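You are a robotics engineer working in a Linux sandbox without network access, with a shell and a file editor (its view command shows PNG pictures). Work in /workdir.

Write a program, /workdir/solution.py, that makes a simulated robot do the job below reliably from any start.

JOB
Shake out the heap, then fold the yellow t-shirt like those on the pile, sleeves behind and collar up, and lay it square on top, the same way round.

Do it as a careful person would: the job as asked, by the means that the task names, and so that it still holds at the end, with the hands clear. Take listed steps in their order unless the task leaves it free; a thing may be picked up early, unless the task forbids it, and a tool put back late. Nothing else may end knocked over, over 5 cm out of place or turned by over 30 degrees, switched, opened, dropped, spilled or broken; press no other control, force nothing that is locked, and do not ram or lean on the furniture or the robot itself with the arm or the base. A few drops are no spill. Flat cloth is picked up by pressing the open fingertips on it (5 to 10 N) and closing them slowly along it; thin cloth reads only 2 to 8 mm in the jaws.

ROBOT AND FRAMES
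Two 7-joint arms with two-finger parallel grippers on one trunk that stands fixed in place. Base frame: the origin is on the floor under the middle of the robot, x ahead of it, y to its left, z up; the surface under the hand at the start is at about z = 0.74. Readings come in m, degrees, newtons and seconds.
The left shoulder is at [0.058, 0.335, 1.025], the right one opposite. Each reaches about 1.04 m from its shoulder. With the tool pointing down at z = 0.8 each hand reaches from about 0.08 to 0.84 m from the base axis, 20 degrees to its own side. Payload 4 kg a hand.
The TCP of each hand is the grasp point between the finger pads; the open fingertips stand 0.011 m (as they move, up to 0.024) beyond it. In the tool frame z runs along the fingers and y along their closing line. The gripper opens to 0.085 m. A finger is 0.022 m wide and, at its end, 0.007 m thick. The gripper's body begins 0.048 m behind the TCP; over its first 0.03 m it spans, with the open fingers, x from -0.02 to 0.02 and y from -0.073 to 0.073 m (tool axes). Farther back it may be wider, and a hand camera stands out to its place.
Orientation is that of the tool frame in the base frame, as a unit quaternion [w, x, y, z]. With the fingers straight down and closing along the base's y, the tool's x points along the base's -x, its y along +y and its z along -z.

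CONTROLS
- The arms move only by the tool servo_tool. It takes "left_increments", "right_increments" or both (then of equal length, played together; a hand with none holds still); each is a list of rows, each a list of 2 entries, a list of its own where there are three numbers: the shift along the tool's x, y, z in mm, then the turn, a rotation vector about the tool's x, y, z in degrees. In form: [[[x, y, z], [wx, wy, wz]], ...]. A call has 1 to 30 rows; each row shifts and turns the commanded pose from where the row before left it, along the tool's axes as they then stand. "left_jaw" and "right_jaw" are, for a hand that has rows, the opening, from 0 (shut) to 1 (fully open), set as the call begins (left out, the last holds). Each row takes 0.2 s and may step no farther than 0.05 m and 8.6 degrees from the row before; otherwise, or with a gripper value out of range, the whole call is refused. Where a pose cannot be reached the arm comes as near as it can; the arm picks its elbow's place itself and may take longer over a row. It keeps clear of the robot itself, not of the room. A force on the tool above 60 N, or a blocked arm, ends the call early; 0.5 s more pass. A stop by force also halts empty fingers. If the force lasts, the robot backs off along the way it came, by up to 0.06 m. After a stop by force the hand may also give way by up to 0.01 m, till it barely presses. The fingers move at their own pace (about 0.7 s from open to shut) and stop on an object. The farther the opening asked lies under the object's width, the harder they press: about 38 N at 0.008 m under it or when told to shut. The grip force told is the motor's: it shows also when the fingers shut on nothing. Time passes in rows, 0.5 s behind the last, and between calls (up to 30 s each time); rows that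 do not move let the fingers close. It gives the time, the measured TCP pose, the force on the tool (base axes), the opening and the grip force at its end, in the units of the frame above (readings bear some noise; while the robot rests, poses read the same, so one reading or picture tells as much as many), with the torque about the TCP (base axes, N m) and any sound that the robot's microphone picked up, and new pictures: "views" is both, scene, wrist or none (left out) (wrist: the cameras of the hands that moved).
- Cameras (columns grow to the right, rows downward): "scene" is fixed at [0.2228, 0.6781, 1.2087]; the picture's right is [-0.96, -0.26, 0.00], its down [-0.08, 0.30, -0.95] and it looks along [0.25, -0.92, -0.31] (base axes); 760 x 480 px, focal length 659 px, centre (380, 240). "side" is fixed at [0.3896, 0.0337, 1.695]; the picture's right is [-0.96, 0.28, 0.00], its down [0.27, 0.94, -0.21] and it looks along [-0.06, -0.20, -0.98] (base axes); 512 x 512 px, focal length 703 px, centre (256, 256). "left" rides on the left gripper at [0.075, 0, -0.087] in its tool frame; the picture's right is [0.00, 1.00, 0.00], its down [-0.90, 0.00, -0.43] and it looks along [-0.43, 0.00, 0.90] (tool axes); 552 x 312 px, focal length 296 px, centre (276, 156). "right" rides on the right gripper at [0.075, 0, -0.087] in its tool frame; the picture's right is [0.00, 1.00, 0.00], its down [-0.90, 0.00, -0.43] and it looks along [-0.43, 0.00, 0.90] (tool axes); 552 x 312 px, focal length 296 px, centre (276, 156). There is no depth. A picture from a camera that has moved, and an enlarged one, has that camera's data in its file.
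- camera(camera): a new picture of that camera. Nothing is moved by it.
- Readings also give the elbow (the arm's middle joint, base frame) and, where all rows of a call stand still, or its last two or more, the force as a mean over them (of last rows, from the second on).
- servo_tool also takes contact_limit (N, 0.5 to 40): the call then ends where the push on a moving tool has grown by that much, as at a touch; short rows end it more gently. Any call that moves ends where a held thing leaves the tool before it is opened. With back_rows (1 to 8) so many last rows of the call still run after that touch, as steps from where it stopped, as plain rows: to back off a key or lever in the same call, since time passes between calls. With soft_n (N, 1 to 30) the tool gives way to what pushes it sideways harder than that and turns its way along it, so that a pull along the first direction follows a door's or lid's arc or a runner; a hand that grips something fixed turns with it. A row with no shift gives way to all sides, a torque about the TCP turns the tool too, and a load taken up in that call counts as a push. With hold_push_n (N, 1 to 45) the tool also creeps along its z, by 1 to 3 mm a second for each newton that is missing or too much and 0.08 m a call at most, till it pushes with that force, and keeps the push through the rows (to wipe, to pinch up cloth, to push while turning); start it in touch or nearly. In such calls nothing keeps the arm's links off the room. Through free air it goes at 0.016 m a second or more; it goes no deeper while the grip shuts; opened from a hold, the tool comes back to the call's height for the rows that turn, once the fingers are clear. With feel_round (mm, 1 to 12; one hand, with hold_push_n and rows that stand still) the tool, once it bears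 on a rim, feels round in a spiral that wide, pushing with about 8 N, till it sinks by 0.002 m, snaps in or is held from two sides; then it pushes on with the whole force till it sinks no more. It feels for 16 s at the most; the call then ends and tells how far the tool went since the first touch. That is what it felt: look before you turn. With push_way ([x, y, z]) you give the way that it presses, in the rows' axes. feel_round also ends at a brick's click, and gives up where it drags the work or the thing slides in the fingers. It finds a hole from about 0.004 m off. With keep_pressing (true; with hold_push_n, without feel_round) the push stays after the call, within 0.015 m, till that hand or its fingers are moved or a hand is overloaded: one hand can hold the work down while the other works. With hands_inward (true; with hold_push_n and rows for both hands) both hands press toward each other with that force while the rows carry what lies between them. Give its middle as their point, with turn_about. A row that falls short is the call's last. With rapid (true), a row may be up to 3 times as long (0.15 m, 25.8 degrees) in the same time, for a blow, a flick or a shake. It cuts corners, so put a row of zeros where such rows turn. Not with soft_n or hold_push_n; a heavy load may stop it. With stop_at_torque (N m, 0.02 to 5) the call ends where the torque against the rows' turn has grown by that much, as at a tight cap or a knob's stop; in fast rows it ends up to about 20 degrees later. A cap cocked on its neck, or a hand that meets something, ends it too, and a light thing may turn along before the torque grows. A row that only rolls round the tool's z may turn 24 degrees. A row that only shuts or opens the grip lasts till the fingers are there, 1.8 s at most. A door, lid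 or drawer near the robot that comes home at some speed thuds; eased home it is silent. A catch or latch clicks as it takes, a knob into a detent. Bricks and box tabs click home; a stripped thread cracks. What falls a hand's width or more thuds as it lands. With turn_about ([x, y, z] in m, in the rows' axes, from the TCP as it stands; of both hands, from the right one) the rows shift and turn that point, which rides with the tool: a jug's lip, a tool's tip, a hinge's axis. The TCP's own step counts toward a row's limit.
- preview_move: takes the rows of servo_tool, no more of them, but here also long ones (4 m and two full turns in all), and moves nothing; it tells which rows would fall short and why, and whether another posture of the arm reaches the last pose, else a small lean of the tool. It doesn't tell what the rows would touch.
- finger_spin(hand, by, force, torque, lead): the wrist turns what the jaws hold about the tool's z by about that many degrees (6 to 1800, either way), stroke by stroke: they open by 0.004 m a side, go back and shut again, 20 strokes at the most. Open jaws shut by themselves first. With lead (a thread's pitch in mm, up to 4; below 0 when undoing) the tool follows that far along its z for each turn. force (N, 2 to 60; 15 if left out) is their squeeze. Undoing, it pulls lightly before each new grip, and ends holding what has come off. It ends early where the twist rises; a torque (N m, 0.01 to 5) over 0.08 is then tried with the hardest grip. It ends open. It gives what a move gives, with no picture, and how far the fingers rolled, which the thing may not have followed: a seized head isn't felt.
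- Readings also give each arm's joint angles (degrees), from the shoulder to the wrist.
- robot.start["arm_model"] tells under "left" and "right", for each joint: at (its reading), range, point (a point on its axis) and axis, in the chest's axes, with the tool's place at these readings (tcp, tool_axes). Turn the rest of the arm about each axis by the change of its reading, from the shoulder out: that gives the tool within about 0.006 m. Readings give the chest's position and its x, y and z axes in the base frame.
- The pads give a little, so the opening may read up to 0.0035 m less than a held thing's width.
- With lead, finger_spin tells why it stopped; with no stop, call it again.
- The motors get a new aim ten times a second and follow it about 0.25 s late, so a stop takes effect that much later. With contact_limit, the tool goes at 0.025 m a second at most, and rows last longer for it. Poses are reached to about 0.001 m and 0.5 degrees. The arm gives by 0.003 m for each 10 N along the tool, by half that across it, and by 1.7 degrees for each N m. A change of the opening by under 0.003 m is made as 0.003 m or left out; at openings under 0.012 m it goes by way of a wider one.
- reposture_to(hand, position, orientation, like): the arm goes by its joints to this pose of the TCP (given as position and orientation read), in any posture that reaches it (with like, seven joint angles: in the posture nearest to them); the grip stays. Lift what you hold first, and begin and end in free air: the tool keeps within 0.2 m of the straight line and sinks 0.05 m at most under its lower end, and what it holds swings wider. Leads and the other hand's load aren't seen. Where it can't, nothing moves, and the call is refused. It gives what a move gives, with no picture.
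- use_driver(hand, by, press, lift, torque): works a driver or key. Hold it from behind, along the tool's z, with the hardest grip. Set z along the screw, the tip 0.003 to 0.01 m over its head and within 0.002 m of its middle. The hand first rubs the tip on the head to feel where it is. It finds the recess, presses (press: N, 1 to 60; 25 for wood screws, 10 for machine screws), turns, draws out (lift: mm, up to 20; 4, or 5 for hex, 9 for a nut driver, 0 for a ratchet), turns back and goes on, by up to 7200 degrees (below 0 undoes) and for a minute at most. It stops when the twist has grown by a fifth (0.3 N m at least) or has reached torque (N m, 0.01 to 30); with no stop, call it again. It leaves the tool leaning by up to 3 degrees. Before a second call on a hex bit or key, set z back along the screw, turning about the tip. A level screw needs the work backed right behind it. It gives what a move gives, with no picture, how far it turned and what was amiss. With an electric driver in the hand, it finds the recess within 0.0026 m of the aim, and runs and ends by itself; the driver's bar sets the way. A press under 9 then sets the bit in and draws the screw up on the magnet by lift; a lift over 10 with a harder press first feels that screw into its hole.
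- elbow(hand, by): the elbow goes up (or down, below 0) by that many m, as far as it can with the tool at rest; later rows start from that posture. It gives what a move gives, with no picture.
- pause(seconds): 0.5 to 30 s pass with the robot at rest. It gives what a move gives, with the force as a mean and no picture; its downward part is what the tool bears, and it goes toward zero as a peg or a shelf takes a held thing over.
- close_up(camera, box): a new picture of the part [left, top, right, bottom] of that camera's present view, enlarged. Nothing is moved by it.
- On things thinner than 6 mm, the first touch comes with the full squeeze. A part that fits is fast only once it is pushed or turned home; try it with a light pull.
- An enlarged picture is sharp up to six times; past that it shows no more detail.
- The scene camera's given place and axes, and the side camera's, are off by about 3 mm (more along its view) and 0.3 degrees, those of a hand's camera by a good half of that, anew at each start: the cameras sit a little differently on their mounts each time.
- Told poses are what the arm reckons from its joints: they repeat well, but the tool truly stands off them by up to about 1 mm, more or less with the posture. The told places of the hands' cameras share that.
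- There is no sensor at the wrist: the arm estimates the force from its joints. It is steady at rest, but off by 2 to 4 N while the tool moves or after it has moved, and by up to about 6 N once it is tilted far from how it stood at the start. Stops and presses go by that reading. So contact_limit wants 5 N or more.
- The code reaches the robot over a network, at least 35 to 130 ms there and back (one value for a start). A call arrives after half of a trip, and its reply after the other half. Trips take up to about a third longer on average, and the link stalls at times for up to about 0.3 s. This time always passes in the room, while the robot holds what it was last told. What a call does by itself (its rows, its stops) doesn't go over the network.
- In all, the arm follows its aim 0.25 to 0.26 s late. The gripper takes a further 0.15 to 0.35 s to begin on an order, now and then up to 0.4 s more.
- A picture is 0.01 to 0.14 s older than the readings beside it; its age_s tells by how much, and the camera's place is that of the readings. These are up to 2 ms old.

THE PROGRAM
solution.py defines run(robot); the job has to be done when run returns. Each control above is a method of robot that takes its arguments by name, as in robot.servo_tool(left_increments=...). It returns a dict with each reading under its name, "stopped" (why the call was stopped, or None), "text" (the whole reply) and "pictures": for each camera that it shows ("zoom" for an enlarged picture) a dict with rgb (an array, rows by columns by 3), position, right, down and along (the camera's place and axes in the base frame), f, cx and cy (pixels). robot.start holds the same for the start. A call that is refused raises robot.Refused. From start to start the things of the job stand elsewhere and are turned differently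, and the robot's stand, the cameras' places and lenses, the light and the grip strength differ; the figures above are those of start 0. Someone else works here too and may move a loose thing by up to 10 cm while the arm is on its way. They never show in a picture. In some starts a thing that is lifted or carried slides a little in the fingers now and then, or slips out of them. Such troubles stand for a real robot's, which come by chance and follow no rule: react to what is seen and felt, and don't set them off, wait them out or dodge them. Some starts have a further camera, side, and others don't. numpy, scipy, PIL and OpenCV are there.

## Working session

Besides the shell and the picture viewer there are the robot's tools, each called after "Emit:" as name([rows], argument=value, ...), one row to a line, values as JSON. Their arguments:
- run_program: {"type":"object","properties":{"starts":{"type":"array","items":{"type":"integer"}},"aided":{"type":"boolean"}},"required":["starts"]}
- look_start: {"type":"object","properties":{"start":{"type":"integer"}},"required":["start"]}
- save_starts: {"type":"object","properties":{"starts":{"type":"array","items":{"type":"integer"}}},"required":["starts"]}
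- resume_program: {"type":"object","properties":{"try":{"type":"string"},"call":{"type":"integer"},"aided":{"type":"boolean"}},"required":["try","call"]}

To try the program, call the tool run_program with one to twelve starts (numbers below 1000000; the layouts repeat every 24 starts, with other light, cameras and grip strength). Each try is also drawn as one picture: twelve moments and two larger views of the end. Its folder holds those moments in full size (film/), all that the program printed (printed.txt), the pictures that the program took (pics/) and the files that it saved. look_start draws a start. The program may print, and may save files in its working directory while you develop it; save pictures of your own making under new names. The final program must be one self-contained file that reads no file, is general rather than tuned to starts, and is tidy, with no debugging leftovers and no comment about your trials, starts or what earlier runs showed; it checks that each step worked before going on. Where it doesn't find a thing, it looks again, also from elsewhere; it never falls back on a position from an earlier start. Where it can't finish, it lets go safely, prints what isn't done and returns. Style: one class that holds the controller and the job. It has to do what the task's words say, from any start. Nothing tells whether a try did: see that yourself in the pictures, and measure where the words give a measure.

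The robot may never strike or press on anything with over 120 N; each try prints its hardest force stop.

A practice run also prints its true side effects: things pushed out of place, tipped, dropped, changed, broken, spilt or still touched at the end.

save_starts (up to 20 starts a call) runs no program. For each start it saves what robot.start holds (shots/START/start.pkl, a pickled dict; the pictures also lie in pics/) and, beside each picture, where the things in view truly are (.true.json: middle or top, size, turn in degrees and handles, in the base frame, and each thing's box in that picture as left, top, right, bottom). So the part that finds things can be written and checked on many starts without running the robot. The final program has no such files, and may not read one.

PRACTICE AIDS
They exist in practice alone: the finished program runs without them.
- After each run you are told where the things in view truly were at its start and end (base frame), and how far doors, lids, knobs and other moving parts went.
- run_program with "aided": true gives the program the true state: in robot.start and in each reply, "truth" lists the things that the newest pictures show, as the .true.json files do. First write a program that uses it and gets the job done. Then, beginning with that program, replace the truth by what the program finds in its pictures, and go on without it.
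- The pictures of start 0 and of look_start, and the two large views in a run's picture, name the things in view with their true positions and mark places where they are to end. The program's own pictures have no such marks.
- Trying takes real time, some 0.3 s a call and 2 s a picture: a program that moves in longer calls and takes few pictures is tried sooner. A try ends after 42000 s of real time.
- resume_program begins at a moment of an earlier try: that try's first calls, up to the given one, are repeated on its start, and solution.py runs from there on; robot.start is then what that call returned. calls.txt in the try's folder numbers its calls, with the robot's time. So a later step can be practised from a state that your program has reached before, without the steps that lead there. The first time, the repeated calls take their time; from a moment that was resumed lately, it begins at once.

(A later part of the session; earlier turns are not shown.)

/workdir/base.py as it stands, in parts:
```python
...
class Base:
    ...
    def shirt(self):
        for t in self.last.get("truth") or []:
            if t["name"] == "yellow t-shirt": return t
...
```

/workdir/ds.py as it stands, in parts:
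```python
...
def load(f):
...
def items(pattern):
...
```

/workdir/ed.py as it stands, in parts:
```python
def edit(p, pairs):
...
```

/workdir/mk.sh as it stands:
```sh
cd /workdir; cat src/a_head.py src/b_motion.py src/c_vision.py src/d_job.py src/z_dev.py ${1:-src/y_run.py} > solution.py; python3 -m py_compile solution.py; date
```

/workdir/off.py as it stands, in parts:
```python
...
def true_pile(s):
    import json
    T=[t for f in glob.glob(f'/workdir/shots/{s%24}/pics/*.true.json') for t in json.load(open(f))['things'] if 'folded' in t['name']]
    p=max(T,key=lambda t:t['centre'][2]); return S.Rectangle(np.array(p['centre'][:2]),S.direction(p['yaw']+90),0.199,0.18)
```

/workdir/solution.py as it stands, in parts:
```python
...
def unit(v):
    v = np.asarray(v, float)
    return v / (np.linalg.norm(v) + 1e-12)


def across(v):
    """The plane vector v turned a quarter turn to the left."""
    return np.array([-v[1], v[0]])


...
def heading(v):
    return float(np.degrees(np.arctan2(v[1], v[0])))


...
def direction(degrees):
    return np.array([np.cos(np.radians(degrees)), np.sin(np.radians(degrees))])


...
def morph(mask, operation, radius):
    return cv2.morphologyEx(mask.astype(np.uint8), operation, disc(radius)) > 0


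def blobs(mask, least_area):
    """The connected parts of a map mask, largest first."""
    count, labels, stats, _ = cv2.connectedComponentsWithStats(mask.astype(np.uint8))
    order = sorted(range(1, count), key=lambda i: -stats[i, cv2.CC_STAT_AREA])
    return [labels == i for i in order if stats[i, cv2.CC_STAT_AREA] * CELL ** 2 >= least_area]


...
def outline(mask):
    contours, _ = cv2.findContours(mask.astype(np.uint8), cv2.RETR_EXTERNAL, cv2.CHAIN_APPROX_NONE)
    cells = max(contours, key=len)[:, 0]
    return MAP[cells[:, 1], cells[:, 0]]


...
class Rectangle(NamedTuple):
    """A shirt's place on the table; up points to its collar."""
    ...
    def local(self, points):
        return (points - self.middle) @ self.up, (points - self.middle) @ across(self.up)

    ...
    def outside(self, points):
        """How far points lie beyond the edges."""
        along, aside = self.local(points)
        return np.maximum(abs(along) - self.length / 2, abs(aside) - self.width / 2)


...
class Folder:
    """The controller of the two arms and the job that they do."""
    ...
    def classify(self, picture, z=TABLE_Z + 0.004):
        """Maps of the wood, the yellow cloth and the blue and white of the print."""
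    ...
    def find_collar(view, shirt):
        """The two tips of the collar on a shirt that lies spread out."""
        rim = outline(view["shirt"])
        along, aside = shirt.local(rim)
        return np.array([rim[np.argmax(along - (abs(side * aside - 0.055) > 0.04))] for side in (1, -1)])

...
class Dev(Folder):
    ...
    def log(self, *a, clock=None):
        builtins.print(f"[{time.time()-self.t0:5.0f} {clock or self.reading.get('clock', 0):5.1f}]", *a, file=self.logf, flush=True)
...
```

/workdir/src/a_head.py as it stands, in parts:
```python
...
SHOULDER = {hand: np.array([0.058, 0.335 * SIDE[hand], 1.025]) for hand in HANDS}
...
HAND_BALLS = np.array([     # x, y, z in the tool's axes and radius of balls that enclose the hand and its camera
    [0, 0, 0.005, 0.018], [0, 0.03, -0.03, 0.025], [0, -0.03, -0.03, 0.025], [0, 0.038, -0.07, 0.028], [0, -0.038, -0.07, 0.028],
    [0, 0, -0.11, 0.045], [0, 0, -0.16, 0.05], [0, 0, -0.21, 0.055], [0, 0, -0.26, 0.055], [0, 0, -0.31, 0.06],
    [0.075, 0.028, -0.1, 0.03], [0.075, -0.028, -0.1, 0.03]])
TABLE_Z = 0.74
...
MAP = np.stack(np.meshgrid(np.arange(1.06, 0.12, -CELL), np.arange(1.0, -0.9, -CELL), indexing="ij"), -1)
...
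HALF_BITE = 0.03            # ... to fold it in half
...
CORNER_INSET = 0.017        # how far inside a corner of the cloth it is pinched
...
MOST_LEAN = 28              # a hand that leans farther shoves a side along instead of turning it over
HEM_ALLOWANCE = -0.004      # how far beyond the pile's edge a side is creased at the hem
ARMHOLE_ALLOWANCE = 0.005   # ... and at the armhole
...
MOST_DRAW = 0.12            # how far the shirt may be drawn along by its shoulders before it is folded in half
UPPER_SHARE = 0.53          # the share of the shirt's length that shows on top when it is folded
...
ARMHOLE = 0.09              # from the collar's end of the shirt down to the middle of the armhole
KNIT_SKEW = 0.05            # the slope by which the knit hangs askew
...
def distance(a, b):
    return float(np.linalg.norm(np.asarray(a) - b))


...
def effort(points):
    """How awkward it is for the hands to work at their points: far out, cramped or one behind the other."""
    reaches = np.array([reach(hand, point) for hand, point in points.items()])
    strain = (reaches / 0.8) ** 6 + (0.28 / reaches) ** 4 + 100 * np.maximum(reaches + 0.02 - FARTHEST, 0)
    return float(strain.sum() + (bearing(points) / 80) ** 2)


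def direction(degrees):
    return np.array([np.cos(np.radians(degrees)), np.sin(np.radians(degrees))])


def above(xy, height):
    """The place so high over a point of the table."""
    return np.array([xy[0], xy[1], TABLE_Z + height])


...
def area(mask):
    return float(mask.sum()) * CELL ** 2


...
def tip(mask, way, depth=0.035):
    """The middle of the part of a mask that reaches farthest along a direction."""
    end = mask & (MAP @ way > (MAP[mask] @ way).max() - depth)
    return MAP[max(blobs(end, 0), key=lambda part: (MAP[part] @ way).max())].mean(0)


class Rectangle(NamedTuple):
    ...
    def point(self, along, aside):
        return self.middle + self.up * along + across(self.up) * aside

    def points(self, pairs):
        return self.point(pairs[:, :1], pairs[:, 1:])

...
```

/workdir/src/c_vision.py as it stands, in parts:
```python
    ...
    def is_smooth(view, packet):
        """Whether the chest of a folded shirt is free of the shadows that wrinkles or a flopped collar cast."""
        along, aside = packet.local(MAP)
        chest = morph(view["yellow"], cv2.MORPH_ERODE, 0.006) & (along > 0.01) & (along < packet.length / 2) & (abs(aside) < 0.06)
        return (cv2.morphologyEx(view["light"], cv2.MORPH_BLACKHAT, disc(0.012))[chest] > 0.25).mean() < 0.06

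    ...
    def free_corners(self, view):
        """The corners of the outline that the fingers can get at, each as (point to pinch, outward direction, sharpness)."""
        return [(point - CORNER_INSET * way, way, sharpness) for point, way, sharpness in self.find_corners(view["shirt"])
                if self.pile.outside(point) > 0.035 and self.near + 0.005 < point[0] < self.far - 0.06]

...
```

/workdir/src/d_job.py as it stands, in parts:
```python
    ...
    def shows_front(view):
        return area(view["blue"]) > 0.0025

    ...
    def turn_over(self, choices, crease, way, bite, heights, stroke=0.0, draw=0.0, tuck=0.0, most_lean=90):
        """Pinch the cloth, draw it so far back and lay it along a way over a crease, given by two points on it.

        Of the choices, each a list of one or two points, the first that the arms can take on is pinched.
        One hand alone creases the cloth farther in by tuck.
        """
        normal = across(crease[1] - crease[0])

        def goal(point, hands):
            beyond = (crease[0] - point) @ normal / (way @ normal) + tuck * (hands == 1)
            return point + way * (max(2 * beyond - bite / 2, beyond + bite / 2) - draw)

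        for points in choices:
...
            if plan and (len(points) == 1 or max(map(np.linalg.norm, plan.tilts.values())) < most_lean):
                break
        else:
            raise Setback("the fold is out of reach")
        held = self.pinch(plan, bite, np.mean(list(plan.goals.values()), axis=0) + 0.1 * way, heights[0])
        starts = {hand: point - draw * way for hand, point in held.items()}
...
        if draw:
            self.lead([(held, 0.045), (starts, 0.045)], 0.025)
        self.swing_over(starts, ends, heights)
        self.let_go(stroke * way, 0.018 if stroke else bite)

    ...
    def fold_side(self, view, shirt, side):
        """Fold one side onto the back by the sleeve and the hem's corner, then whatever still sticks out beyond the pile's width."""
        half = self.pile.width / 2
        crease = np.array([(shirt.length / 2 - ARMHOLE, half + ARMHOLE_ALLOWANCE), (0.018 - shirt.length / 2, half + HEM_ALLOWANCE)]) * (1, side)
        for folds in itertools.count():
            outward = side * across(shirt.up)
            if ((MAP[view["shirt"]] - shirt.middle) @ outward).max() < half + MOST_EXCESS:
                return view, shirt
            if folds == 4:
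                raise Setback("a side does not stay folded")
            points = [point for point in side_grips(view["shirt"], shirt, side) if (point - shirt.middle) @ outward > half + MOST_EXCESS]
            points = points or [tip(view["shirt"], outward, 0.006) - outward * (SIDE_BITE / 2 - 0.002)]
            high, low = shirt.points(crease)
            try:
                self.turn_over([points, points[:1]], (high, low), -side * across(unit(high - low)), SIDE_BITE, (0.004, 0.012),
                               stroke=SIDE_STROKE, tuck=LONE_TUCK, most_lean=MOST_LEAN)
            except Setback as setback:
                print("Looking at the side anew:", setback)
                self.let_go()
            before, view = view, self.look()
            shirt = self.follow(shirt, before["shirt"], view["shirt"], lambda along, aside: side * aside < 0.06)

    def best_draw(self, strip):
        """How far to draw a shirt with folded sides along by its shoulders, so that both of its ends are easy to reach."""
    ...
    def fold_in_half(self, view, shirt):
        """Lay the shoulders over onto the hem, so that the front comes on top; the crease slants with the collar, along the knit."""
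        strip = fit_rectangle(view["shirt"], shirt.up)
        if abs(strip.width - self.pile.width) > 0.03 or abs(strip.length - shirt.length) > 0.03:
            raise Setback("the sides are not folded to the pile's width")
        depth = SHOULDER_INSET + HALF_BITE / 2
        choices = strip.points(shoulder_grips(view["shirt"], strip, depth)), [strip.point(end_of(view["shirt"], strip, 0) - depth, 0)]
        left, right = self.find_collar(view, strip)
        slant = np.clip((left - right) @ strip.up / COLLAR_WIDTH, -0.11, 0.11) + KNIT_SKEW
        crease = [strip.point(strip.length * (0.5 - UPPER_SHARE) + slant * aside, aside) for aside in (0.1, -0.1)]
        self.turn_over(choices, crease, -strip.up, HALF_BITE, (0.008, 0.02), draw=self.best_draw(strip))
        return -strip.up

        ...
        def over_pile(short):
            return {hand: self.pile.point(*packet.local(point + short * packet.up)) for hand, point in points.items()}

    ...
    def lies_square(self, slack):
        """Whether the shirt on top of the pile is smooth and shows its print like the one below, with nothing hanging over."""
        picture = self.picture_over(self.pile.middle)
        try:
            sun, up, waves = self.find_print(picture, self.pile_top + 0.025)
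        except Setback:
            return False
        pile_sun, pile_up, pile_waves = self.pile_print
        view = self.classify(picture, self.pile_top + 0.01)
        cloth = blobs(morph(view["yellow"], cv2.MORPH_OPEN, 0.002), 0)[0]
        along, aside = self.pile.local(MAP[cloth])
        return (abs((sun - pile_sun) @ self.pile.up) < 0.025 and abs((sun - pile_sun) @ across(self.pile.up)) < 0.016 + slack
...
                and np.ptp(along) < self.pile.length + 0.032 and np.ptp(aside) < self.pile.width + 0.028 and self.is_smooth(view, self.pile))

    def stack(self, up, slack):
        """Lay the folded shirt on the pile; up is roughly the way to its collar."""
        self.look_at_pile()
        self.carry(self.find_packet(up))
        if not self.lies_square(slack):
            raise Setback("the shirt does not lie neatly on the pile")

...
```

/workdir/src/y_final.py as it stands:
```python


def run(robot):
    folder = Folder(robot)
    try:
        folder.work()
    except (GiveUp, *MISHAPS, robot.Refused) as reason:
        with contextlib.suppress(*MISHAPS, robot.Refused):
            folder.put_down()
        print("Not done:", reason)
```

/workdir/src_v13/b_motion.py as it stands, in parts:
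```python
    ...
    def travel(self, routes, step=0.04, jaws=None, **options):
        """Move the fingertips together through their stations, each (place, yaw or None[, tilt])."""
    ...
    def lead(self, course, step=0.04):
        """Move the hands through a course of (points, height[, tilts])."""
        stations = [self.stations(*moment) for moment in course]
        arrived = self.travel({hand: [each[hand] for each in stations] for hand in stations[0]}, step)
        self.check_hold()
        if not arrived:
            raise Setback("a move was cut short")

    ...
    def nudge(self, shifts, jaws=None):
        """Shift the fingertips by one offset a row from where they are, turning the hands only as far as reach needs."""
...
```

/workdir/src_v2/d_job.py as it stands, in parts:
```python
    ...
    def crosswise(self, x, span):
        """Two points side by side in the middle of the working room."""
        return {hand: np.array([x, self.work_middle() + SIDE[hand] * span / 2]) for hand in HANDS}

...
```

```bash
cd /workdir; cat > sl2.py <<'E'
import sys,glob,re,numpy as np,cv2
import solution as S, off
rows=[]
for g in sys.argv[1:]:
  for d in sorted(glob.glob('runs/'+g)):
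    s=int(d.split('start')[1]); T=off.true_pile(s); ends=sorted(glob.glob(d+'/endpic*.npz'),key=lambda f:int(re.findall(r'\d+',f)[-1])); i=0
    if not ends: continue
    for l in open(d+'/log.txt'):
        m=re.search(r'TRUTH (\d+) (.*)',l)
        if m: k=int(m[1]); tr=eval(m[2])
        if 'NOTE flat' in l:
            c=np.array(tr['own_corners'])[:,:2]; u=S.unit(np.array(tr['neck'][:2])-c[:2].mean(0)); hs=(c[1]-c[0])@u/abs((c[1]-c[0])@S.across(u))
        if 'NOTE side' in l:
            v=[float(x) for x in re.findall(r'-?\d+\.?\d*',l.split('strip')[1])]; strip=S.Rectangle(np.array(v[:2]),S.direction(v[2]),v[3],v[4]); ks=k
        if 'NOTE draw' in l: draw=float(l.split()[-1]); pin=None
        if 'PINCH' in l and 'draw' in dir() and pin is None: pin=eval(l.split('PINCH')[1])
        if 'TRUTH end' in l and i<len(ends):
            t=eval(l.split('TRUTH end')[1]); z=dict(np.load(ends[i])); i+=1; Q=z['pile']
            if not t: continue
            f=S.Folder.__new__(S.Folder); v=f.classify(z,Q[6]+.018); b=S.blobs(S.morph(v['blue'],cv2.MORPH_OPEN,.006)&(T.outside(S.MAP)<-.01),0)
            a,c=T.local(S.outline(b[0])); m=(c.max()+c.min())/2; e=(abs(c-m)<.04)&(a<a.min()+.014); kk=np.polyfit(c[e],a[e],1)
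            H=np.array(T.local(np.array(t['own_corners'])[:2,:2])); N=T.local(np.array(t['neck'][:2]))
            mask=np.load(d+'/s%02d.npz'%ks)['shirt']; L,Rr=f.find_collar({'shirt':mask},strip); cs=np.clip((L-Rr)@strip.up/.09,-.11,.11)
            G=np.array(sorted([strip.local(np.array(p[0])) for p in pin.values()],key=lambda p:-p[1]))
            cmd=cs+.04 if '022' in d else 0
            r=[kk[0]*1e3,(N[1]-H[1].mean())*1e3,cs*1e3,cmd*1e3,hs*1e3,(G[0,0]-G[-1,0])*1e3,strip.local((L+Rr)/2)[1]*1e3,draw*1e3,S.heading(strip.up)]
            rows.append(r); print(d[5:].ljust(12),' '.join('%6.0f'%x for x in r))
N='slant off collar cmd hemsl dgrip colAs draw head'.split(); R=np.array(rows)
print(' '*12,' '.join(n.rjust(6) for n in N)); print('mean'.ljust(12),' '.join('%6.1f'%x for x in R.mean(0))); print('sd'.ljust(12),' '.join('%6.1f'%x for x in R.std(0)))
C=np.corrcoef(R.T)
for j in (0,1): print(('r '+N[j]).ljust(12),' '.join('%6.2f'%x for x in C[j]))
for j in (0,1):
  for cols in ([2,3],[2,3,6],[2,3,4],[2,3,5]):
    X=np.c_[np.ones(len(R)),R[:,cols]]; b=np.linalg.lstsq(X,R[:,j],rcond=None)[0]; res=R[:,j]-X@b; se=np.sqrt(np.diag(np.linalg.inv(X.T@X))*res@res/(len(R)-X.shape[1])) if 0 else np.sqrt(np.diag(np.linalg.inv(X.T@X))*(res@res)/(len(R)-X.shape[1]))
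    print(N[j],[N[c] for c in cols],b.round(2),se.round(2),res.std().round(1))
E
python3 sl2.py '020_*' '022_*'
```

```text
020_start1       32     13     12      0     19      1      2     40   -135
020_start10     -30     32     12      0     26      0      1    120   -134
020_start11     -13     14     65      0     48      8      1     60   -133
020_start13      -4      8     64      0     59      7     -1     60   -132
020_start14      -1     10     32      0     32      7      8    120    161
020_start17     -40     24    110      0     77     12     -3     60   -130
020_start18     -47     25     82      0     43     15     -1     80   -130
020_start2       49     -9    110      0     28     12     -8    120   -128
020_start21     -51      1     53      0    111      5      1     80   -132
020_start5      -94     39    110      0     18      8     -5    120    150
020_start8        2     -4     53      0     57     17      6    120   -145
020_start9     -123     28     49      0      9      9      6     60   -135
022_start204    -51     20     18     58      9      1      1    100   -137
022_start206     -3     16     49     89     32      2     -3    120    170
022_start208    -54     23    -11     29     15      1     12    120   -147
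022_start211     47      1     58     98     18      3     -2    120   -141
022_start214    -88     24    110    150     95     11     -5    120   -128
022_start216     87     -8     -2     38    -20      1     -8      0   -145
022_start219     46     29     70    110     47      2     -7    120   -133
022_start220    -59     16     46     86     53     11      1    120   -142
022_start223     31     -2     70    110     37      2     -8    120   -142
              slant    off collar    cmd  hemsl  dgrip  colAs   draw   head
mean          -17.4   14.2   55.3   36.5   38.5    6.4   -0.6   94.3  -93.7
sd             52.6   13.3   35.7   48.4   29.5    5.1    5.4   34.4  103.8
r slant        1.00  -0.68  -0.19   0.13  -0.29  -0.35  -0.42  -0.17  -0.12
r off         -0.68   1.00   0.12   0.00   0.01  -0.03   0.16   0.18   0.23
slant ['collar', 'cmd'] [-6.16 -0.31  0.16] [23.24  0.34  0.25] 51.0
slant ['collar', 'cmd', 'colAs'] [31.19 -0.86 -0.16 -7.65] [21.99  0.32  0.22  2.35] 40.0
slant ['collar', 'cmd', 'hemsl'] [ 0.73 -0.11  0.18 -0.48] [24.22  0.39  0.25  0.48] 49.6
slant ['collar', 'cmd', 'dgrip'] [ 2.95  0.03  0.04 -3.66] [24.45  0.45  0.27  3.26] 49.2
off ['collar', 'cmd'] [11.82  0.04 -0.  ] [6.03 0.09 0.06] 13.2
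off ['collar', 'cmd', 'colAs'] [7.29 0.11 0.04 0.93] [6.96 0.1  0.07 0.74] 12.7
off ['collar', 'cmd', 'hemsl'] [12.27  0.06 -0.   -0.03] [6.45 0.1  0.07 0.13] 13.2
off ['collar', 'cmd', 'dgrip'] [13.1   0.09 -0.02 -0.52] [6.51 0.12 0.07 0.87] 13.1
```

```bash
cd /workdir; cat > sl3.py <<'E'
import sys,glob,re,numpy as np,cv2
import solution as S, off
rows=[]
for g in sys.argv[1:]:
  for d in sorted(glob.glob('runs/'+g)):
    s=int(d.split('start')[1]); T=off.true_pile(s); P=None
    for l in open(d+'/log.txt'):
        m=re.search(r'TRUTH (\d+) (.*)',l)
        if m: k=int(m[1]); tr=eval(m[2])
        if 'NOTE packet R' in l and P is None:
            v=[float(x) for x in re.findall(r'-?\d+\.?\d*',l.split('packet')[1])]; P=S.Rectangle(np.array(v[:2]),S.direction(v[2]),v[3],v[4]); pk=tr; kp=k
        if 'NOTE side' in l:
            v=[float(x) for x in re.findall(r'-?\d+\.?\d*',l.split('strip')[1])]; strip=S.Rectangle(np.array(v[:2]),S.direction(v[2]),v[3],v[4]); st=tr
        if 'TRUTH end' in l and P is not None:
            t=eval(l.split('TRUTH end')[1])
            if not t: break
            def g(F,t): c=np.array(F.local(np.array(t['own_corners'])[:,:2]))[1]; return F.local(np.array(t['neck'][:2]))[1]*1e3,c[:2].mean()*1e3,c[2:].mean()*1e3
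            n0,h0,s0=g(strip,st); n1,h1,s1=g(P,pk); n2,h2,s2=g(T,t)
            z=np.load(d+'/s%02d.npz'%kp); a,c=P.local(S.outline(S.blobs(S.morph(z['blue'],cv2.MORPH_OPEN,.006),0)[0])); m=(c.max()+c.min())/2; e=(abs(c-m)<.04)&(a<a.min()+.014); kk=np.polyfit(c[e],a[e],1)
            r=[n2-h2,n2,h2,n1-h1,n1,h1,s1,-(n0-h0),kk[0]*1e3,m*1e3,((S.heading(P.up)-S.heading(-strip.up)+180)%360-180)*17.45]
            rows.append(r); print(d[:3],d[9:].ljust(8),' '.join('%6.0f'%x for x in r)); break
N='offE nE hE offP nP hP sP offS slP wP crs'.split(); R=np.array(rows)
print(' '*12,' '.join(n.rjust(6) for n in N)); print('mean'.ljust(12),' '.join('%6.1f'%x for x in R.mean(0))); print('sd'.ljust(12),' '.join('%6.1f'%x for x in R.std(0)))
C=np.corrcoef(R.T)
for j in (0,1,2): print(('r '+N[j]).ljust(12),' '.join('%6.2f'%x for x in C[j]))
for cols in ([3],[8],[10],[3,8],[7],[3,7]):
    X=np.c_[np.ones(len(R)),R[:,cols]]; b=np.linalg.lstsq(X,R[:,0],rcond=None)[0]; res=R[:,0]-X@b; se=np.sqrt(np.diag(np.linalg.inv(X.T@X))*(res@res)/(len(R)-X.shape[1]))
    print([N[c] for c in cols],b.round(2),se.round(2),res.std().round(1))
E
python3 sl3.py '018_*' '019_*' '020_*' '022_*'
```

```text
run start0       20      3    -17      2     -4     -6      1      5    -40      6     45
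run start10      35      9    -26     -3    -15    -11    -15     -3     -5     -3     40
run start12     -17     17     34    -17    -24     -7     15     -7    -87     -9     96
run start14       3     23     20    -19     -3     16     23    -20   -219     18    161
run start15      47      2    -45     -4     -5     -1      6     -8   -189    -11    -58
run start22     -16     19     35      8      6     -1      1     14   -100      7     49
run start3       14      2    -12      9    -10    -19     -2      3   -106      3     56
run start4       64     28    -36      5      3     -2     -9     15     32     11     47
run start5       45     20    -25     16      7     -9      5      4   -109     14     82
run start7       37     19    -19     -2     -9     -7     -1     13    -84      1    -10
run start1       80     46    -34     42     23    -19      7     26    -59     17     26
run start10      27     24     -3     20     18     -1     -1     18   -233      6    -59
run start15      16     17      1      6      3     -3     31      4   -110      4     30
run start16      34     22    -12     26     15    -12     19     11   -128      7     73
run start2       30     25     -4     18     16     -2     -2     16      2     12    -44
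run start20      14      6     -8     13     -2    -15     -8      1   -107      4     82
run start23       6      1     -4     -1     -0      1     -7     -0     81     -6     -3
run start5       38     10    -28     15      8     -7      6     12   -114     18    112
run start6       34      5    -29     11     -1    -11     12     -1     28     12     80
run start1       13      7     -5      5     -1     -5    -21      0     36      8     -5
run start10      32     11    -21     12      6     -6     17      4     -8      2      2
run start11      14      3    -11     -4    -10     -6    -15      5    -28      6     75
run start13       8      9      1     11      9     -2     -2      9     18      4    -45
run start14      10      7     -3     10     -2    -12     -1    -10    -98     13     92
run start17      24     23     -1     31     17    -14      5      5    -38     -1    -61
run start18      25     11    -14     16      2    -14    -20      5    -63     -1     12
run start2       -9     -2      6      5      2     -3     -9     18     63      0    -10
run start21       1     10      9     -3     -3     -0    -17     -4     -8      1      3
run start5       39     14    -25     10      2     -8    -11     12    -53     10      2
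run start8       -4     -1      3     -8     -4      4     38    -20     36      5    -35
run start9       28     16    -12      4     12      8    -12     -5    -71     -9    -89
run start204     20     -4    -24      2     -5     -7     -5    -13     37     -6    -26
run start206     16      4    -12      3     -5     -8    -11      2     33      6    -30
run start208     23      3    -20     -2      0      3     18    -14    -57     -1    -58
run start211      1    -12    -13      7     -3    -11    -16     16     39      8    -26
run start214     24     10    -14     10      6     -4      1     30    -99      1    -19
run start216     -8    -11     -3     10      6     -4     -5     10    176     -1    -28
run start219     29     19    -10     14     15      1      2     14     18     13    -37
run start220     16      9     -7     12     -4    -16    -27      7    -18      5     92
run start223     -2      3      5     15     15      0      4     10     21     -2    -19
               offE     nE     hE   offP     nP     hP     sP   offS    slP     wP    crs
mean           20.2   10.7   -9.5    7.6    2.1   -5.5   -0.1    4.7  -40.3    4.4   14.9
sd             20.0   11.1   16.5   11.4    9.6    7.0   13.9   11.2   81.6    7.2   57.5
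r offE         1.00   0.57  -0.83   0.47   0.34  -0.29  -0.00   0.29  -0.24   0.30  -0.02
r nE           0.57   1.00  -0.01   0.42   0.47  -0.03   0.20   0.32  -0.47   0.41   0.17
r hE          -0.83  -0.01   1.00  -0.29  -0.10   0.33   0.13  -0.14  -0.03  -0.09   0.14
['offP'] [13.92  0.82] [3.44 0.25] 17.6
['slP'] [17.88 -0.06] [3.51 0.04] 19.4
['crs'] [ 2.03e+01 -1.00e-02] [3.35 0.06] 20.0
['offP', 'slP'] [11.67  0.82 -0.06] [3.63 0.25 0.03] 17.0
['offS'] [17.79  0.52] [3.36 0.28] 19.1
['offP', 'offS'] [13.92  0.84 -0.02] [3.49 0.33 0.34] 17.6
```

```bash
cd /workdir; cat > /tmp/e3.py <<'E'
import sys; sys.path.insert(0,'/workdir')
from ed import edit
edit('src/d_job.py',[
("lay it along a way over a crease, given by two points on it.","lay it along a way over the crease that crosses this way in a given point."),
('''        normal = across(crease[1] - crease[0])

''',''),
("(crease[0] - point) @ normal / (way @ normal) + tuck","(crease - point) @ way + tuck"),
("self.turn_over([points, points[:1]], (high, low), -side","self.turn_over([points, points[:1]], high, -side"),
(("        left, right = self.find_collar(view, strip)\n","        return -strip.up"),'''        crease, way = strip.point(strip.length * (0.5 - UPPER_SHARE), 0), unit(KNIT_SKEW * across(strip.up) - strip.up)
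        self.turn_over(choices, crease, way, HALF_BITE, (0.008, 0.02), draw=self.best_draw(strip))
'''),
("so that the front comes on top; the crease slants with the collar, along the knit.","so that the front comes on top; the crease slants to make up for the knit's skew."),
])
E
python3 /tmp/e3.py; sed -n '/def turn_over/,/# -.*stacking/p' src/d_job.py; sh mk.sh; (V="{}" sh mk_run2.sh 0 1 2 3 4 5 6 7 8 9 10 11 > /tmp/m3.txt &) ; V="{}" sh mk_run.sh 12 13 14 15 16 17 18 19 20 21 22 23; sleep 20; cat /tmp/m3.txt
```

```text
    def turn_over(self, choices, crease, way, bite, heights, stroke=0.0, draw=0.0, tuck=0.0, most_lean=90):
        """Pinch the cloth, draw it so far back and lay it along a way over the crease that crosses this way in a given point.

        Of the choices, each a list of one or two points, the first that the arms can take on is pinched.
        One hand alone creases the cloth farther in by tuck.
        """
        def goal(point, hands):
            beyond = (crease - point) @ way + tuck * (hands == 1)
            return point + way * (max(2 * beyond - bite / 2, beyond + bite / 2) - draw)

        for points in choices:
            plan = self.share_out(points, way, [goal(point, len(points)) + stroke * way for point in points])
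            if plan and (len(points) == 1 or max(map(np.linalg.norm, plan.tilts.values())) < most_lean):
                break
        else:
            raise Setback("the fold is out of reach")
        held = self.pinch(plan, bite, np.mean(list(plan.goals.values()), axis=0) + 0.1 * way, heights[0])
        starts = {hand: point - draw * way for hand, point in held.items()}
        ends = {hand: goal(point, len(held)) + 0.002 * unit(point - np.mean(list(held.values()), axis=0)) for hand, point in held.items()}
        if draw:
            self.lead([(held, 0.045), (starts, 0.045)], 0.025)
        self.swing_over(starts, ends, heights)
        self.let_go(stroke * way, 0.018 if stroke else bite)

    def swing_over(self, starts, ends, heights):
        """Lead the hands through half a circle, from the first of two heights to the second."""
        radius = {hand: distance(starts[hand], ends[hand]) / 2 for hand in starts}
        self.lead([({hand: starts[hand] + (ends[hand] - starts[hand]) * (1 - np.cos(np.pi * share)) / 2 for hand in starts},
                    {hand: np.interp(share, (0, 1), heights) + 0.95 * radius[hand] * np.sin(np.pi * share) for hand in starts})
                   for share in np.linspace(0, 1, 7 + int(max(radius.values()) / 0.025))[1:]])

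    def fold_side(self, view, shirt, side):
        """Fold one side onto the back by the sleeve and the hem's corner, then whatever still sticks out beyond the pile's width."""
        half = self.pile.width / 2
        crease = np.array([(shirt.length / 2 - ARMHOLE, half + ARMHOLE_ALLOWANCE), (0.018 - shirt.length / 2, half + HEM_ALLOWANCE)]) * (1, side)
        for folds in itertools.count():
            outward = side * across(shirt.up)
            if ((MAP[view["shirt"]] - shirt.middle) @ outward).max() < half + MOST_EXCESS:
                return view, shirt
            if folds == 4:
                raise Setback("a side does not stay folded")
            points = [point for point in side_grips(view["shirt"], shirt, side) if (point - shirt.middle) @ outward > half + MOST_EXCESS]
            points = points or [tip(view["shirt"], outward, 0.006) - outward * (SIDE_BITE / 2 - 0.002)]
            high, low = shirt.points(crease)
            try:
                self.turn_over([points, points[:1]], high, -side * across(unit(high - low)), SIDE_BITE, (0.004, 0.012),
                               stroke=SIDE_STROKE, tuck=LONE_TUCK, most_lean=MOST_LEAN)
            except Setback as setback:
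                print("Looking at the side anew:", setback)
                self.let_go()
            before, view = view, self.look()
            shirt = self.follow(shirt, before["shirt"], view["shirt"], lambda along, aside: side * aside < 0.06)

    def best_draw(self, strip):
        """How far to draw a shirt with folded sides along by its shoulders, so that both of its ends are easy to reach."""
        def price(draw):
            place = strip._replace(middle=strip.point(draw, 0))
            shoulders, crease, hem = (place.points(np.array([(at, 0.08), (at, -0.08)])) for at in (strip.length / 2 - 0.04, 0, 0.04 - strip.length / 2))
            if shoulders[:, 0].min() < 0.27 or crease[:, 0].min() < self.near + 0.05 or self.pile.outside(np.r_[shoulders, crease]).min() < 0.08:
                return np.inf
            return 4 * draw + sum(weight * min(effort(dict(zip(hands, end))) for hands in (HANDS, HANDS[::-1])) for weight, end in ((1, shoulders), (2, crease), (1, hem)))

        return min(np.arange(0, MOST_DRAW + 0.001, 0.02), key=price)

    def fold_in_half(self, view, shirt):
        """Lay the shoulders over onto the hem, so that the front comes on top; the crease slants to make up for the knit's skew."""
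        strip = fit_rectangle(view["shirt"], shirt.up)
        if abs(strip.width - self.pile.width) > 0.03 or abs(strip.length - shirt.length) > 0.03:
            raise Setback("the sides are not folded to the pile's width")
        depth = SHOULDER_INSET + HALF_BITE / 2
        choices = strip.points(shoulder_grips(view["shirt"], strip, depth)), [strip.point(end_of(view["shirt"], strip, 0) - depth, 0)]
        crease, way = strip.point(strip.length * (0.5 - UPPER_SHARE), 0), unit(KNIT_SKEW * across(strip.up) - strip.up)
        self.turn_over(choices, crease, way, HALF_BITE, (0.008, 0.02), draw=self.best_draw(strip))
        return -strip.up

    # ------------------------------------------------------------------ stacking
12 ok 128 -135 7 gap 0.02 (1, 'right') wall -0.038 2 0:0/0:0 0:0/0:0 0:0/0:0 0:0/0:0 0:0/0:0 0:0/0:0 BY None draw 0.08 0 
13 ok 127 -135 14 gap 0.019 (1, 'right') wall 0.001 6 0:0/0:0 0:0/0:0 0:0/0:0 0:0/0:0 0:0/0:0 0:0/0:0 BY None draw 0.02 0 
14 ok 153 160 4 gap 0.005 (2, 'right') wall -0.041 2 0:0/-60:45 30:45/0:6 0:0 0:0 0:0 0:0 0:18/0:0 0:0/0:21 BY None draw 0.12 4 
15 ok 128 -135 5 gap 0.032 (1, 'right') wall -0.021 6 0:0/0:0 0:0/0:0 0:0/0:0 0:0/0:0 0:0/0:0 0:0/0:0 BY None draw 0.1 0 
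16 ok 129 -145 8 gap 0.01 (1, 'right') wall -0.03 3 0:0/0:0 0:0/0:0 0:0/-10:18 0:0/0:0 0:0/0:0 0:0/0:0 BY None draw 0.12 0 
17 ok 129 -135 3 gap 0.024 (5, 'right') wall -0.027 1 0:0/0:0 0:0/0:0 0:0/0:0 0:0/0:0 0:0/0:0 0:0/0:0 BY None draw 0.04 0 
18 ok 128 -135 5 gap 0.014 (1, 'right') wall -0.047 1 0:0/0:0 0:0/0:0 0:0/0:12 0:0/0:0 0:0/0:0 0:0/0:0 BY None draw 0.08 0 
19 ok 129 -145 4 gap 0.032 (1, 'right') wall -0.03 3 0:0/-10:9 0:6/0:0 0:0/0:18 0:0/0:0 0:0/0:0 0:0/0:0 BY None draw 0.12 0 
20 ok 128 -135 4 gap 0.018 (1, 'right') wall -0.039 1 0:0/0:0 0:0/0:0 0:0/0:0 0:0/0:0 0:0/0:0 0:0/0:0 BY None draw 0.1 0 
21 ok 127 -135 14 gap 0.042 (1, 'left') wall -0.006 6 0:0/0:0 0:0/0:0 0:0/0:0 0:0/0:0 0:0/0:0 0:0/0:0 BY None draw 0.04 0 
22 ok 127 -135 12 gap 0.021 (1, 'right') wall -0.014 3 0:0/0:0 0:0/0:0 0:0/0:18 0:0/0:0 0:0/0:0 0:0/0:0 BY None draw 0.12 0 
23 ok 127 -135 11 gap 0.028 (5, 'right') wall -0.027 2 0:0/0:0 0:0/0:0 0:0/0:0 0:0/0:0 0:0/0:0 0:0/0:0 BY None draw 0.06 0 
0 ok 128 -135 9 gap 0.02 (1, 'right') wall -0.017 2 0:0/0:0 0:0/0:0 0:0/0:0 0:0/0:0 0:0/0:0 0:0/0:0 BY None draw 0.02 0 
1 ok 127 -135 13 gap 0.024 (5, 'right') wall -0.02 2 0:0/0:0 0:0/0:0 0:0/0:0 0:0/0:0 0:0/0:0 0:0/0:0 BY None draw 0.04 0 
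2 ok 128 -135 11 gap 0.035 (1, 'right') wall -0.047 1 0:0/0:0 0:0/0:0 0:0/0:12 0:0/0:0 0:0/0:0 0:0/0:0 BY None draw 0.12 0 
3 ok 129 -135 5 gap 0.024 (5, 'right') wall -0.047 1 0:0/0:0 0:0/0:0 0:0/0:12 0:0/0:0 0:0/0:0 0:0/0:0 BY None draw 0.12 0 
4 ok 129 -145 4 gap 0.012 (1, 'right') wall -0.032 3 0:0/0:0 0:3/0:0 0:0/0:21 0:0/0:0 0:0/0:0 0:0/0:0 BY None draw 0.12 0 
5 ok 129 145 12 gap 0.015 (1, 'right') wall -0.036 4 0:12/0:0 0:0/0:0 0:0/0:0 0:0/10:24 0:0/0:0 0:0/0:0 BY None draw 0.12 0 
6 ok 127 -135 13 gap 0.014 (1, 'right') wall -0.012 2 0:0/0:0 0:0/0:0 0:0/0:0 0:0/0:0 0:0/0:0 0:0/0:0 BY None draw 0.02 0 
7 ok 129 -145 4 gap 0.018 (1, 'right') wall -0.029 3 0:0/0:0 0:9/0:0 0:0/0:18 0:3/0:0 0:0/0:0 0:0/0:0 BY None draw 0.12 0 
8 ok 128 -135 4 gap 0.024 (1, 'right') wall -0.048 1 0:0/0:3 0:0/0:0 0:0/0:15 0:0/0:0 0:0/0:0 0:0/0:0 BY None draw 0.12 0 
9 ok 127 -135 12 gap 0.032 (1, 'right') wall -0.013 3 0:0/0:0 0:0/0:0 0:0/0:18 0:0/0:0 0:0/0:0 0:0/0:0 BY None draw 0.12 0 
10 ok 127 -135 7 gap 0.032 (1, 'right') wall -0.004 6 0:0/0:0 0:0/0:0 0:0/0:0 0:0/0:0 0:0/0:0 0:0/0:0 BY None draw 0.1 0 
11 ok 129 -135 14 gap 0.032 (1, 'right') wall -0.014 6 0:0/0:0 0:0/0:0 0:0/0:0 0:0/0:0 0:0/0:0 0:0/0:0 BY None draw 0.04 0 
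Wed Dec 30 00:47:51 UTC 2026
```

```bash
cd /workdir; cat > fin.sh <<'E'
cd /workdir; cat src/a_head.py src/b_motion.py src/c_vision.py src/d_job.py src/y_final.py > solution.py; python3 -m py_compile solution.py; wc -l solution.py; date
E
sh fin.sh; python3 - <<'E'
import re,ast
s=open('/workdir/solution.py').read()
t=ast.parse(s)
names=[n.name for n in ast.walk(t) if isinstance(n,(ast.FunctionDef,ast.ClassDef))]+re.findall(r'\b[A-Z][A-Z_]{2,}\b',s)
print('single use:',sorted({n for n in names if len(re.findall(r'\b'+n+r'\b',s))<2}))
for i,l in enumerate(s.splitlines(),1):
    if len(l)>140: print(i,len(l),l)
E
```

```text
1241 solution.py
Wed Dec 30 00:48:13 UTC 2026
single use: ['CHAIN_APPROX_NONE', 'INTER_LINEAR', 'MORPH_BLACKHAT', 'MORPH_ELLIPSE', 'RETR_EXTERNAL', '__init__']
200 148     return [tip(near_hem, unit(side * across(frame.up) - frame.up), 0.006) + frame.up * 0.008 - side * across(frame.up) * 0.012 for side in (1, -1)]
292 142             middles = np.r_[position + rotation.apply(HAND_BALLS[:, :3]), np.linspace(wrist, elbow, 6), np.linspace(elbow, SHOULDER[hand], 6)]
528 148                 self.nudge({hand: [np.r_[step * share, rise] for share, rise in ((0, 0.02), (0, 0.03), (1, 0.03), (1, 0.02), (1, 0.01), (1, 0.004))]
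558 144                 self.travel({hand: [(np.r_[place[:2], max(place[2], TABLE_Z + 0.45)], None), (above(place[:2] + shift + [0.08, 0], 0.45), None),
786 141         corners = [(np.argmin(np.linalg.norm(rim - point - CORNER_INSET * way, axis=1)), point) for point, way, _ in self.free_corners(view)]
878 154             efforts = [weight * min(effort(dict(zip(hands, place.points(grips)))) for hands in (HANDS, HANDS[::-1])) for weight, _, _, grips, *_ in moves]
887 152             return min(price, stance_price * sum(abs(line - heading(closing)) / 30 + (np.linalg.norm(tilt) / MOST_LEAN) ** 4 for line, tilt in stances))
940 144         """Take the hem's left and right corners and lay the shirt on its front: in a place for folding, or crosswise if that is too far a turn.
962 143         pairs = [(first[0], second[0]) for first, second in sorted(itertools.combinations(self.free_corners(view), 2), key=merit, reverse=True)
1019 146         if self.shows_front(view) or all(shirt.up @ place.up < 0.95 or distance(shirt.middle, place.middle) > 0.06 for place in self.flat_places):
1101 145         crease = np.array([(shirt.length / 2 - ARMHOLE, half + ARMHOLE_ALLOWANCE), (0.018 - shirt.length / 2, half + HEM_ALLOWANCE)]) * (1, side)
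1124 152             shoulders, crease, hem = (place.points(np.array([(at, 0.08), (at, -0.08)])) for at in (strip.length / 2 - 0.04, 0, 0.04 - strip.length / 2))
1125 145             if shoulders[:, 0].min() < 0.27 or crease[:, 0].min() < self.near + 0.05 or self.pile.outside(np.r_[shoulders, crease]).min() < 0.08:
1127 171             return 4 * draw + sum(weight * min(effort(dict(zip(hands, end))) for hands in (HANDS, HANDS[::-1])) for weight, end in ((1, shoulders), (2, crease), (1, hem)))
1178 152         self.lead([(start, level + hang + 0.01), (over_pile(0.03), level + 0.055), (over_pile(0), level + 0.032), (over_pile(0), level + 0.018)], 0.025)
1193 142                 and up @ pile_up > np.cos(np.radians(10)) and waves > 0.7 * pile_waves and self.pile.outside(MAP[cloth]).max() < 0.018 + slack
1194 141                 and np.ptp(along) < self.pile.length + 0.032 and np.ptp(aside) < self.pile.width + 0.028 and self.is_smooth(view, self.pile))
```

```bash
cd /workdir; cp solution.py /tmp/before.py; cat > /tmp/e4.py <<'E'
import sys; sys.path.insert(0,'/workdir')
from ed import edit
edit('src/a_head.py',[
('''    return [tip(near_hem, unit(side * across(frame.up) - frame.up), 0.006) + frame.up * 0.008 - side * across(frame.up) * 0.012 for side in (1, -1)]
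''','''    return [tip(near_hem, unit(outward - frame.up), 0.006) + 0.008 * frame.up - 0.012 * outward
            for outward in (across(frame.up), -across(frame.up))]
'''),
('''def direction(degrees):''','''def least_effort(points):
    """The effort at two points, whichever hand takes which."""
    return min(effort(dict(zip(hands, points))) for hands in (HANDS, HANDS[::-1]))


def direction(degrees):'''),
])
edit('src/b_motion.py',[
('''            middles = np.r_[position + rotation.apply(HAND_BALLS[:, :3]), np.linspace(wrist, elbow, 6), np.linspace(elbow, SHOULDER[hand], 6)]
            balls.append((middles, np.r_[HAND_BALLS[:, 3], np.full(12, 0.06)]))
''','''            arm = np.r_[np.linspace(wrist, elbow, 6), np.linspace(elbow, SHOULDER[hand], 6)]
            balls.append((np.r_[position + rotation.apply(HAND_BALLS[:, :3]), arm], np.r_[HAND_BALLS[:, 3], np.full(len(arm), 0.06)]))
'''),
('''                self.nudge({hand: [np.r_[step * share, rise] for share, rise in ((0, 0.02), (0, 0.03), (1, 0.03), (1, 0.02), (1, 0.01), (1, 0.004))]
                            for hand, step in steps.items()}, dict.fromkeys(empty, bite + 0.01 * attempt))
''','''                hop = (0, 0.02), (0, 0.03), (1, 0.03), (1, 0.02), (1, 0.01), (1, 0.004)
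                self.nudge({hand: [np.r_[step * share, rise] for share, rise in hop] for hand, step in steps.items()},
                           dict.fromkeys(empty, bite + 0.01 * attempt))
'''),
('''                self.travel({hand: [(np.r_[place[:2], max(place[2], TABLE_Z + 0.45)], None), (above(place[:2] + shift + [0.08, 0], 0.45), None),
''','''                self.travel({hand: [(np.r_[place[:2], max(place[2], TABLE_Z + 0.45)], None),
                                    (above(place[:2] + shift + [0.08, 0], 0.45), None),
'''),
])
edit('src/c_vision.py',[
('''        corners = [(np.argmin(np.linalg.norm(rim - point - CORNER_INSET * way, axis=1)), point) for point, way, _ in self.free_corners(view)]
''','''        corners = [(np.argmin(np.linalg.norm(rim - point - CORNER_INSET * way, axis=1)), point)
                   for point, way, _ in self.free_corners(view)]
'''),
])
edit('src/d_job.py',[
('''            efforts = [weight * min(effort(dict(zip(hands, place.points(grips)))) for hands in (HANDS, HANDS[::-1])) for weight, _, _, grips, *_ in moves]
''','''            efforts = [weight * least_effort(place.points(grips)) for weight, _, _, grips, *_ in moves]
'''),
('''            return min(price, stance_price * sum(abs(line - heading(closing)) / 30 + (np.linalg.norm(tilt) / MOST_LEAN) ** 4 for line, tilt in stances))
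''','''            awkwardness = sum(abs(line - heading(closing)) / 30 + (np.linalg.norm(tilt) / MOST_LEAN) ** 4 for line, tilt in stances)
            return min(price, stance_price * awkwardness)
'''),
('''        """Take the hem's left and right corners and lay the shirt on its front: in a place for folding, or crosswise if that is too far a turn.

        Returns whether the arms could.
''','''        """Take the hem's left and right corners and lay the shirt on its front in a place for folding.

        Where that is too far a turn, it is laid crosswise. Returns whether the arms could.
'''),
('''        pairs = [(first[0], second[0]) for first, second in sorted(itertools.combinations(self.free_corners(view), 2), key=merit, reverse=True)
                 if distance(first[0], second[0]) > 0.12][:6]
''','''        pairs = sorted(itertools.combinations(self.free_corners(view), 2), key=merit, reverse=True)
        pairs = [(first[0], second[0]) for first, second in pairs if distance(first[0], second[0]) > 0.12][:6]
'''),
('''        if self.shows_front(view) or all(shirt.up @ place.up < 0.95 or distance(shirt.middle, place.middle) > 0.06 for place in self.flat_places):
            return False
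''','''        in_place = any(shirt.up @ place.up > 0.95 and distance(shirt.middle, place.middle) < 0.06 for place in self.flat_places)
        if self.shows_front(view) or not in_place:
            return False
'''),
('''        crease = np.array([(shirt.length / 2 - ARMHOLE, half + ARMHOLE_ALLOWANCE), (0.018 - shirt.length / 2, half + HEM_ALLOWANCE)]) * (1, side)
''','''        crease = np.array([(shirt.length / 2 - ARMHOLE, side * (half + ARMHOLE_ALLOWANCE)),
                           (0.018 - shirt.length / 2, side * (half + HEM_ALLOWANCE))])
'''),
(('''            place = strip._replace(middle=strip.point(draw, 0))
''','''        return min(np.arange(0, MOST_DRAW'''),'''            shoulders, crease, hem = (strip.points(np.array([(draw + at, 0.08), (draw + at, -0.08)]))
                                      for at in (strip.length / 2 - 0.04, 0, 0.04 - strip.length / 2))
            too_near = shoulders[:, 0].min() < 0.27 or crease[:, 0].min() < self.near + 0.05
            if too_near or self.pile.outside(np.r_[shoulders, crease]).min() < 0.08:
                return np.inf
            return 4 * draw + least_effort(shoulders) + 2 * least_effort(crease) + least_effort(hem)

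'''),
('''        self.lead([(start, level + hang + 0.01), (over_pile(0.03), level + 0.055), (over_pile(0), level + 0.032), (over_pile(0), level + 0.018)], 0.025)
''','''        self.lead([(start, level + hang + 0.01), (over_pile(0.03), level + 0.055),
                   (over_pile(0), level + 0.032), (over_pile(0), level + 0.018)], 0.025)
'''),
(('''        return (abs((sun - pile_sun) @ self.pile.up)''','''    def stack('''),'''        same_way = up @ pile_up > np.cos(np.radians(10)) and waves > 0.7 * pile_waves
        centred = abs((sun - pile_sun) @ self.pile.up) < 0.025 and abs((sun - pile_sun) @ across(self.pile.up)) < 0.016 + slack
        same_size = np.ptp(along) < self.pile.length + 0.032 and np.ptp(aside) < self.pile.width + 0.028
        flush = self.pile.outside(MAP[cloth]).max() < 0.018 + slack
        return same_way and centred and same_size and flush and self.is_smooth(view, self.pile)

'''),
])
E
python3 /tmp/e4.py; sh mk.sh; (V="{'ATTEMPTS':2,'dump':(0,0)}" sh mk_run2.sh 1 14 > /tmp/m3.txt &) ; V="{}" sh mk_run.sh 12 16 5; sleep 10; cat /tmp/m3.txt; sh fin.sh; cat > t21.py <<'E'
import glob,re,numpy as np,solution as S
for e in sorted(glob.glob('runs/02[02]*/endpic*.npz')):
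    z=dict(np.load(e)); P=z['pile']; f=S.Folder.__new__(S.Folder); f.pile=S.Rectangle(P[:2],P[2:4],P[4],P[5]); f.pile_top=P[6]; q=z['prnt']; f.pile_print=q[:2],q[2:4],q[4]; f.on_table=np.ones(S.MAP.shape[:2],bool); f.picture_over=lambda p:z
    print(e.split('/')[1],[bool(f.lies_square(s)) for s in (0,.003,.006)])
E
python3 t21.py; awk 'length>140' solution.py
```

```text
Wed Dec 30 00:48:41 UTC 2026
12 ok 128 -135 7 gap 0.02 (1, 'right') wall -0.038 2 0:0/0:0 0:0/0:0 0:0/0:0 0:0/0:0 0:0/0:0 0:0/0:0 BY None draw 0.08 0 
16 ok 129 -145 8 gap 0.01 (1, 'right') wall -0.03 3 0:0/0:0 0:0/0:0 0:0/-10:18 0:0/0:0 0:0/0:0 0:0/0:0 BY None draw 0.12 0 
5 ok 129 145 12 gap 0.015 (1, 'right') wall -0.036 4 0:12/0:0 0:0/0:0 0:0/0:0 0:0/10:24 0:0/0:0 0:0/0:0 BY None draw 0.12 0 
1 ok 142 -135 13 gap 0.024 (5, 'right') wall -0.02 2 0:0 0:0 0:0/0:0 0:0/0:0 0:0/0:0 0:0/0:0 0:0/0:0  PRINT Attempt 1 did not come off: dumped BY None draw 0.04 0 
14 ok 166 160 4 gap 0.005 (2, 'right') wall -0.041 2 0:0 0:0 30:45/0:6 0:0 0:0 0:0 0:0 0:18/0:0 0:0/0:21  PRINT Attempt 1 did not come off: dumped BY None draw 0.12 4 
1257 solution.py
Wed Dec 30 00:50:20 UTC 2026
020_start1 [True, True, True]
020_start10 [True, True, True]
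020_start11 [True, True, True]
020_start13 [True, True, True]
020_start14 [False, False, False]
020_start17 [False, False, False]
020_start18 [True, True, True]
020_start2 [True, True, True]
020_start21 [False, False, True]
020_start5 [True, True, True]
020_start8 [False, False, False]
020_start9 [False, True, True]
022_start204 [False, True, True]
022_start206 [False, False, False]
022_start208 [True, True, True]
022_start211 [True, True, True]
022_start214 [True, True, True]
022_start216 [False, False, False]
022_start219 [False, False, False]
022_start220 [True, True, True]
022_start223 [True, True, True]
```

```bash
cd /workdir; cat > t22.py <<'E'
import glob,re,numpy as np,solution as S,cv2
for e in sorted(glob.glob('runs/02[02]*/endpic*.npz')):
    z=dict(np.load(e)); P=z['pile']; f=S.Folder.__new__(S.Folder); f.pile=S.Rectangle(P[:2],P[2:4],P[4],P[5]); f.pile_top=P[6]; q=z['prnt']; f.pile_print=q[:2],q[2:4],q[4]; f.on_table=np.ones(S.MAP.shape[:2],bool); f.picture_over=lambda p:z
    v=f.classify(z,P[6]+.01); m=S.morph(v['yellow']|((v['blue']|v['white'])&(f.pile.outside(S.MAP)<-.02)),cv2.MORPH_OPEN,.002); m=S.ndimage.binary_fill_holes(S.morph(S.blobs(m,0)[0],cv2.MORPH_CLOSE,.006))
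    a,b=f.pile.local(S.MAP[m]); out=[]
    for u,w in ((b,a),(-b,a),(a,b),(-a,b)):
        prof=np.array([u[abs(w-x)<.0015].max() for x in np.arange(w.min()+.002,w.max()-.002,.002)]); out+=[np.median(prof),prof.max()-np.median(prof)]
    print(e.split('/')[1].ljust(14),int(f.lies_square(0)),' '.join('%4.0f+%2.0f'%(1e3*out[i],1e3*out[i+1]) for i in (0,2,4,6)),' fill %.2f'%(S.area(m)/np.ptp(a)/np.ptp(b)))
E
python3 t22.py
```

```text
020_start1     1   86+ 8   81+ 2   84+ 8   98+ 2  fill 0.92
020_start10    1   85+12   87+14   93+11   96+ 3  fill 0.85
020_start11    1   90+10   81+ 5   84+10   97+ 3  fill 0.89
020_start13    1   87+10   82+ 2   82+10  103+ 3  fill 0.90
020_start14    0  100+ 5   87+10   79+11   72+25  fill 0.80
020_start17    0   86+26   82+ 4   81+ 6   95+ 7  fill 0.77
020_start18    1   85+19   82+ 3   92+11  101+ 2  fill 0.87
020_start2     1   86+17   82+10   88+ 9   98+ 2  fill 0.86
020_start21    0   93+15   83+ 3   85+ 8   96+ 4  fill 0.81
020_start5     1   85+13   83+10   83+ 9   97+ 3  fill 0.80
020_start8     0  103+ 6   89+10   79+ 9   72+26  fill 0.80
020_start9     0   86+20   85+ 2   85+14  103+ 2  fill 0.85
022_start204   0   77+11   94+11   83+11  102+ 3  fill 0.85
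022_start206   0   98+17  102+ 3   84+10   98+ 2  fill 0.88
022_start208   1   80+ 7   88+ 9   83+11  100+ 2  fill 0.88
022_start211   1   77+ 4   86+ 4   91+ 9  100+ 2  fill 0.92
022_start214   1   88+13   83+ 6   81+ 9  102+ 4  fill 0.86
022_start216   0   83+11   95+11   89+ 9   93+ 2  fill 0.86
022_start219   0   92+12   80+ 2   80+10  103+ 3  fill 0.88
022_start220   1   85+15   84+ 7   91+11   96+ 2  fill 0.86
022_start223   1   80+11   83+ 6   86+12  100+ 2  fill 0.88
```

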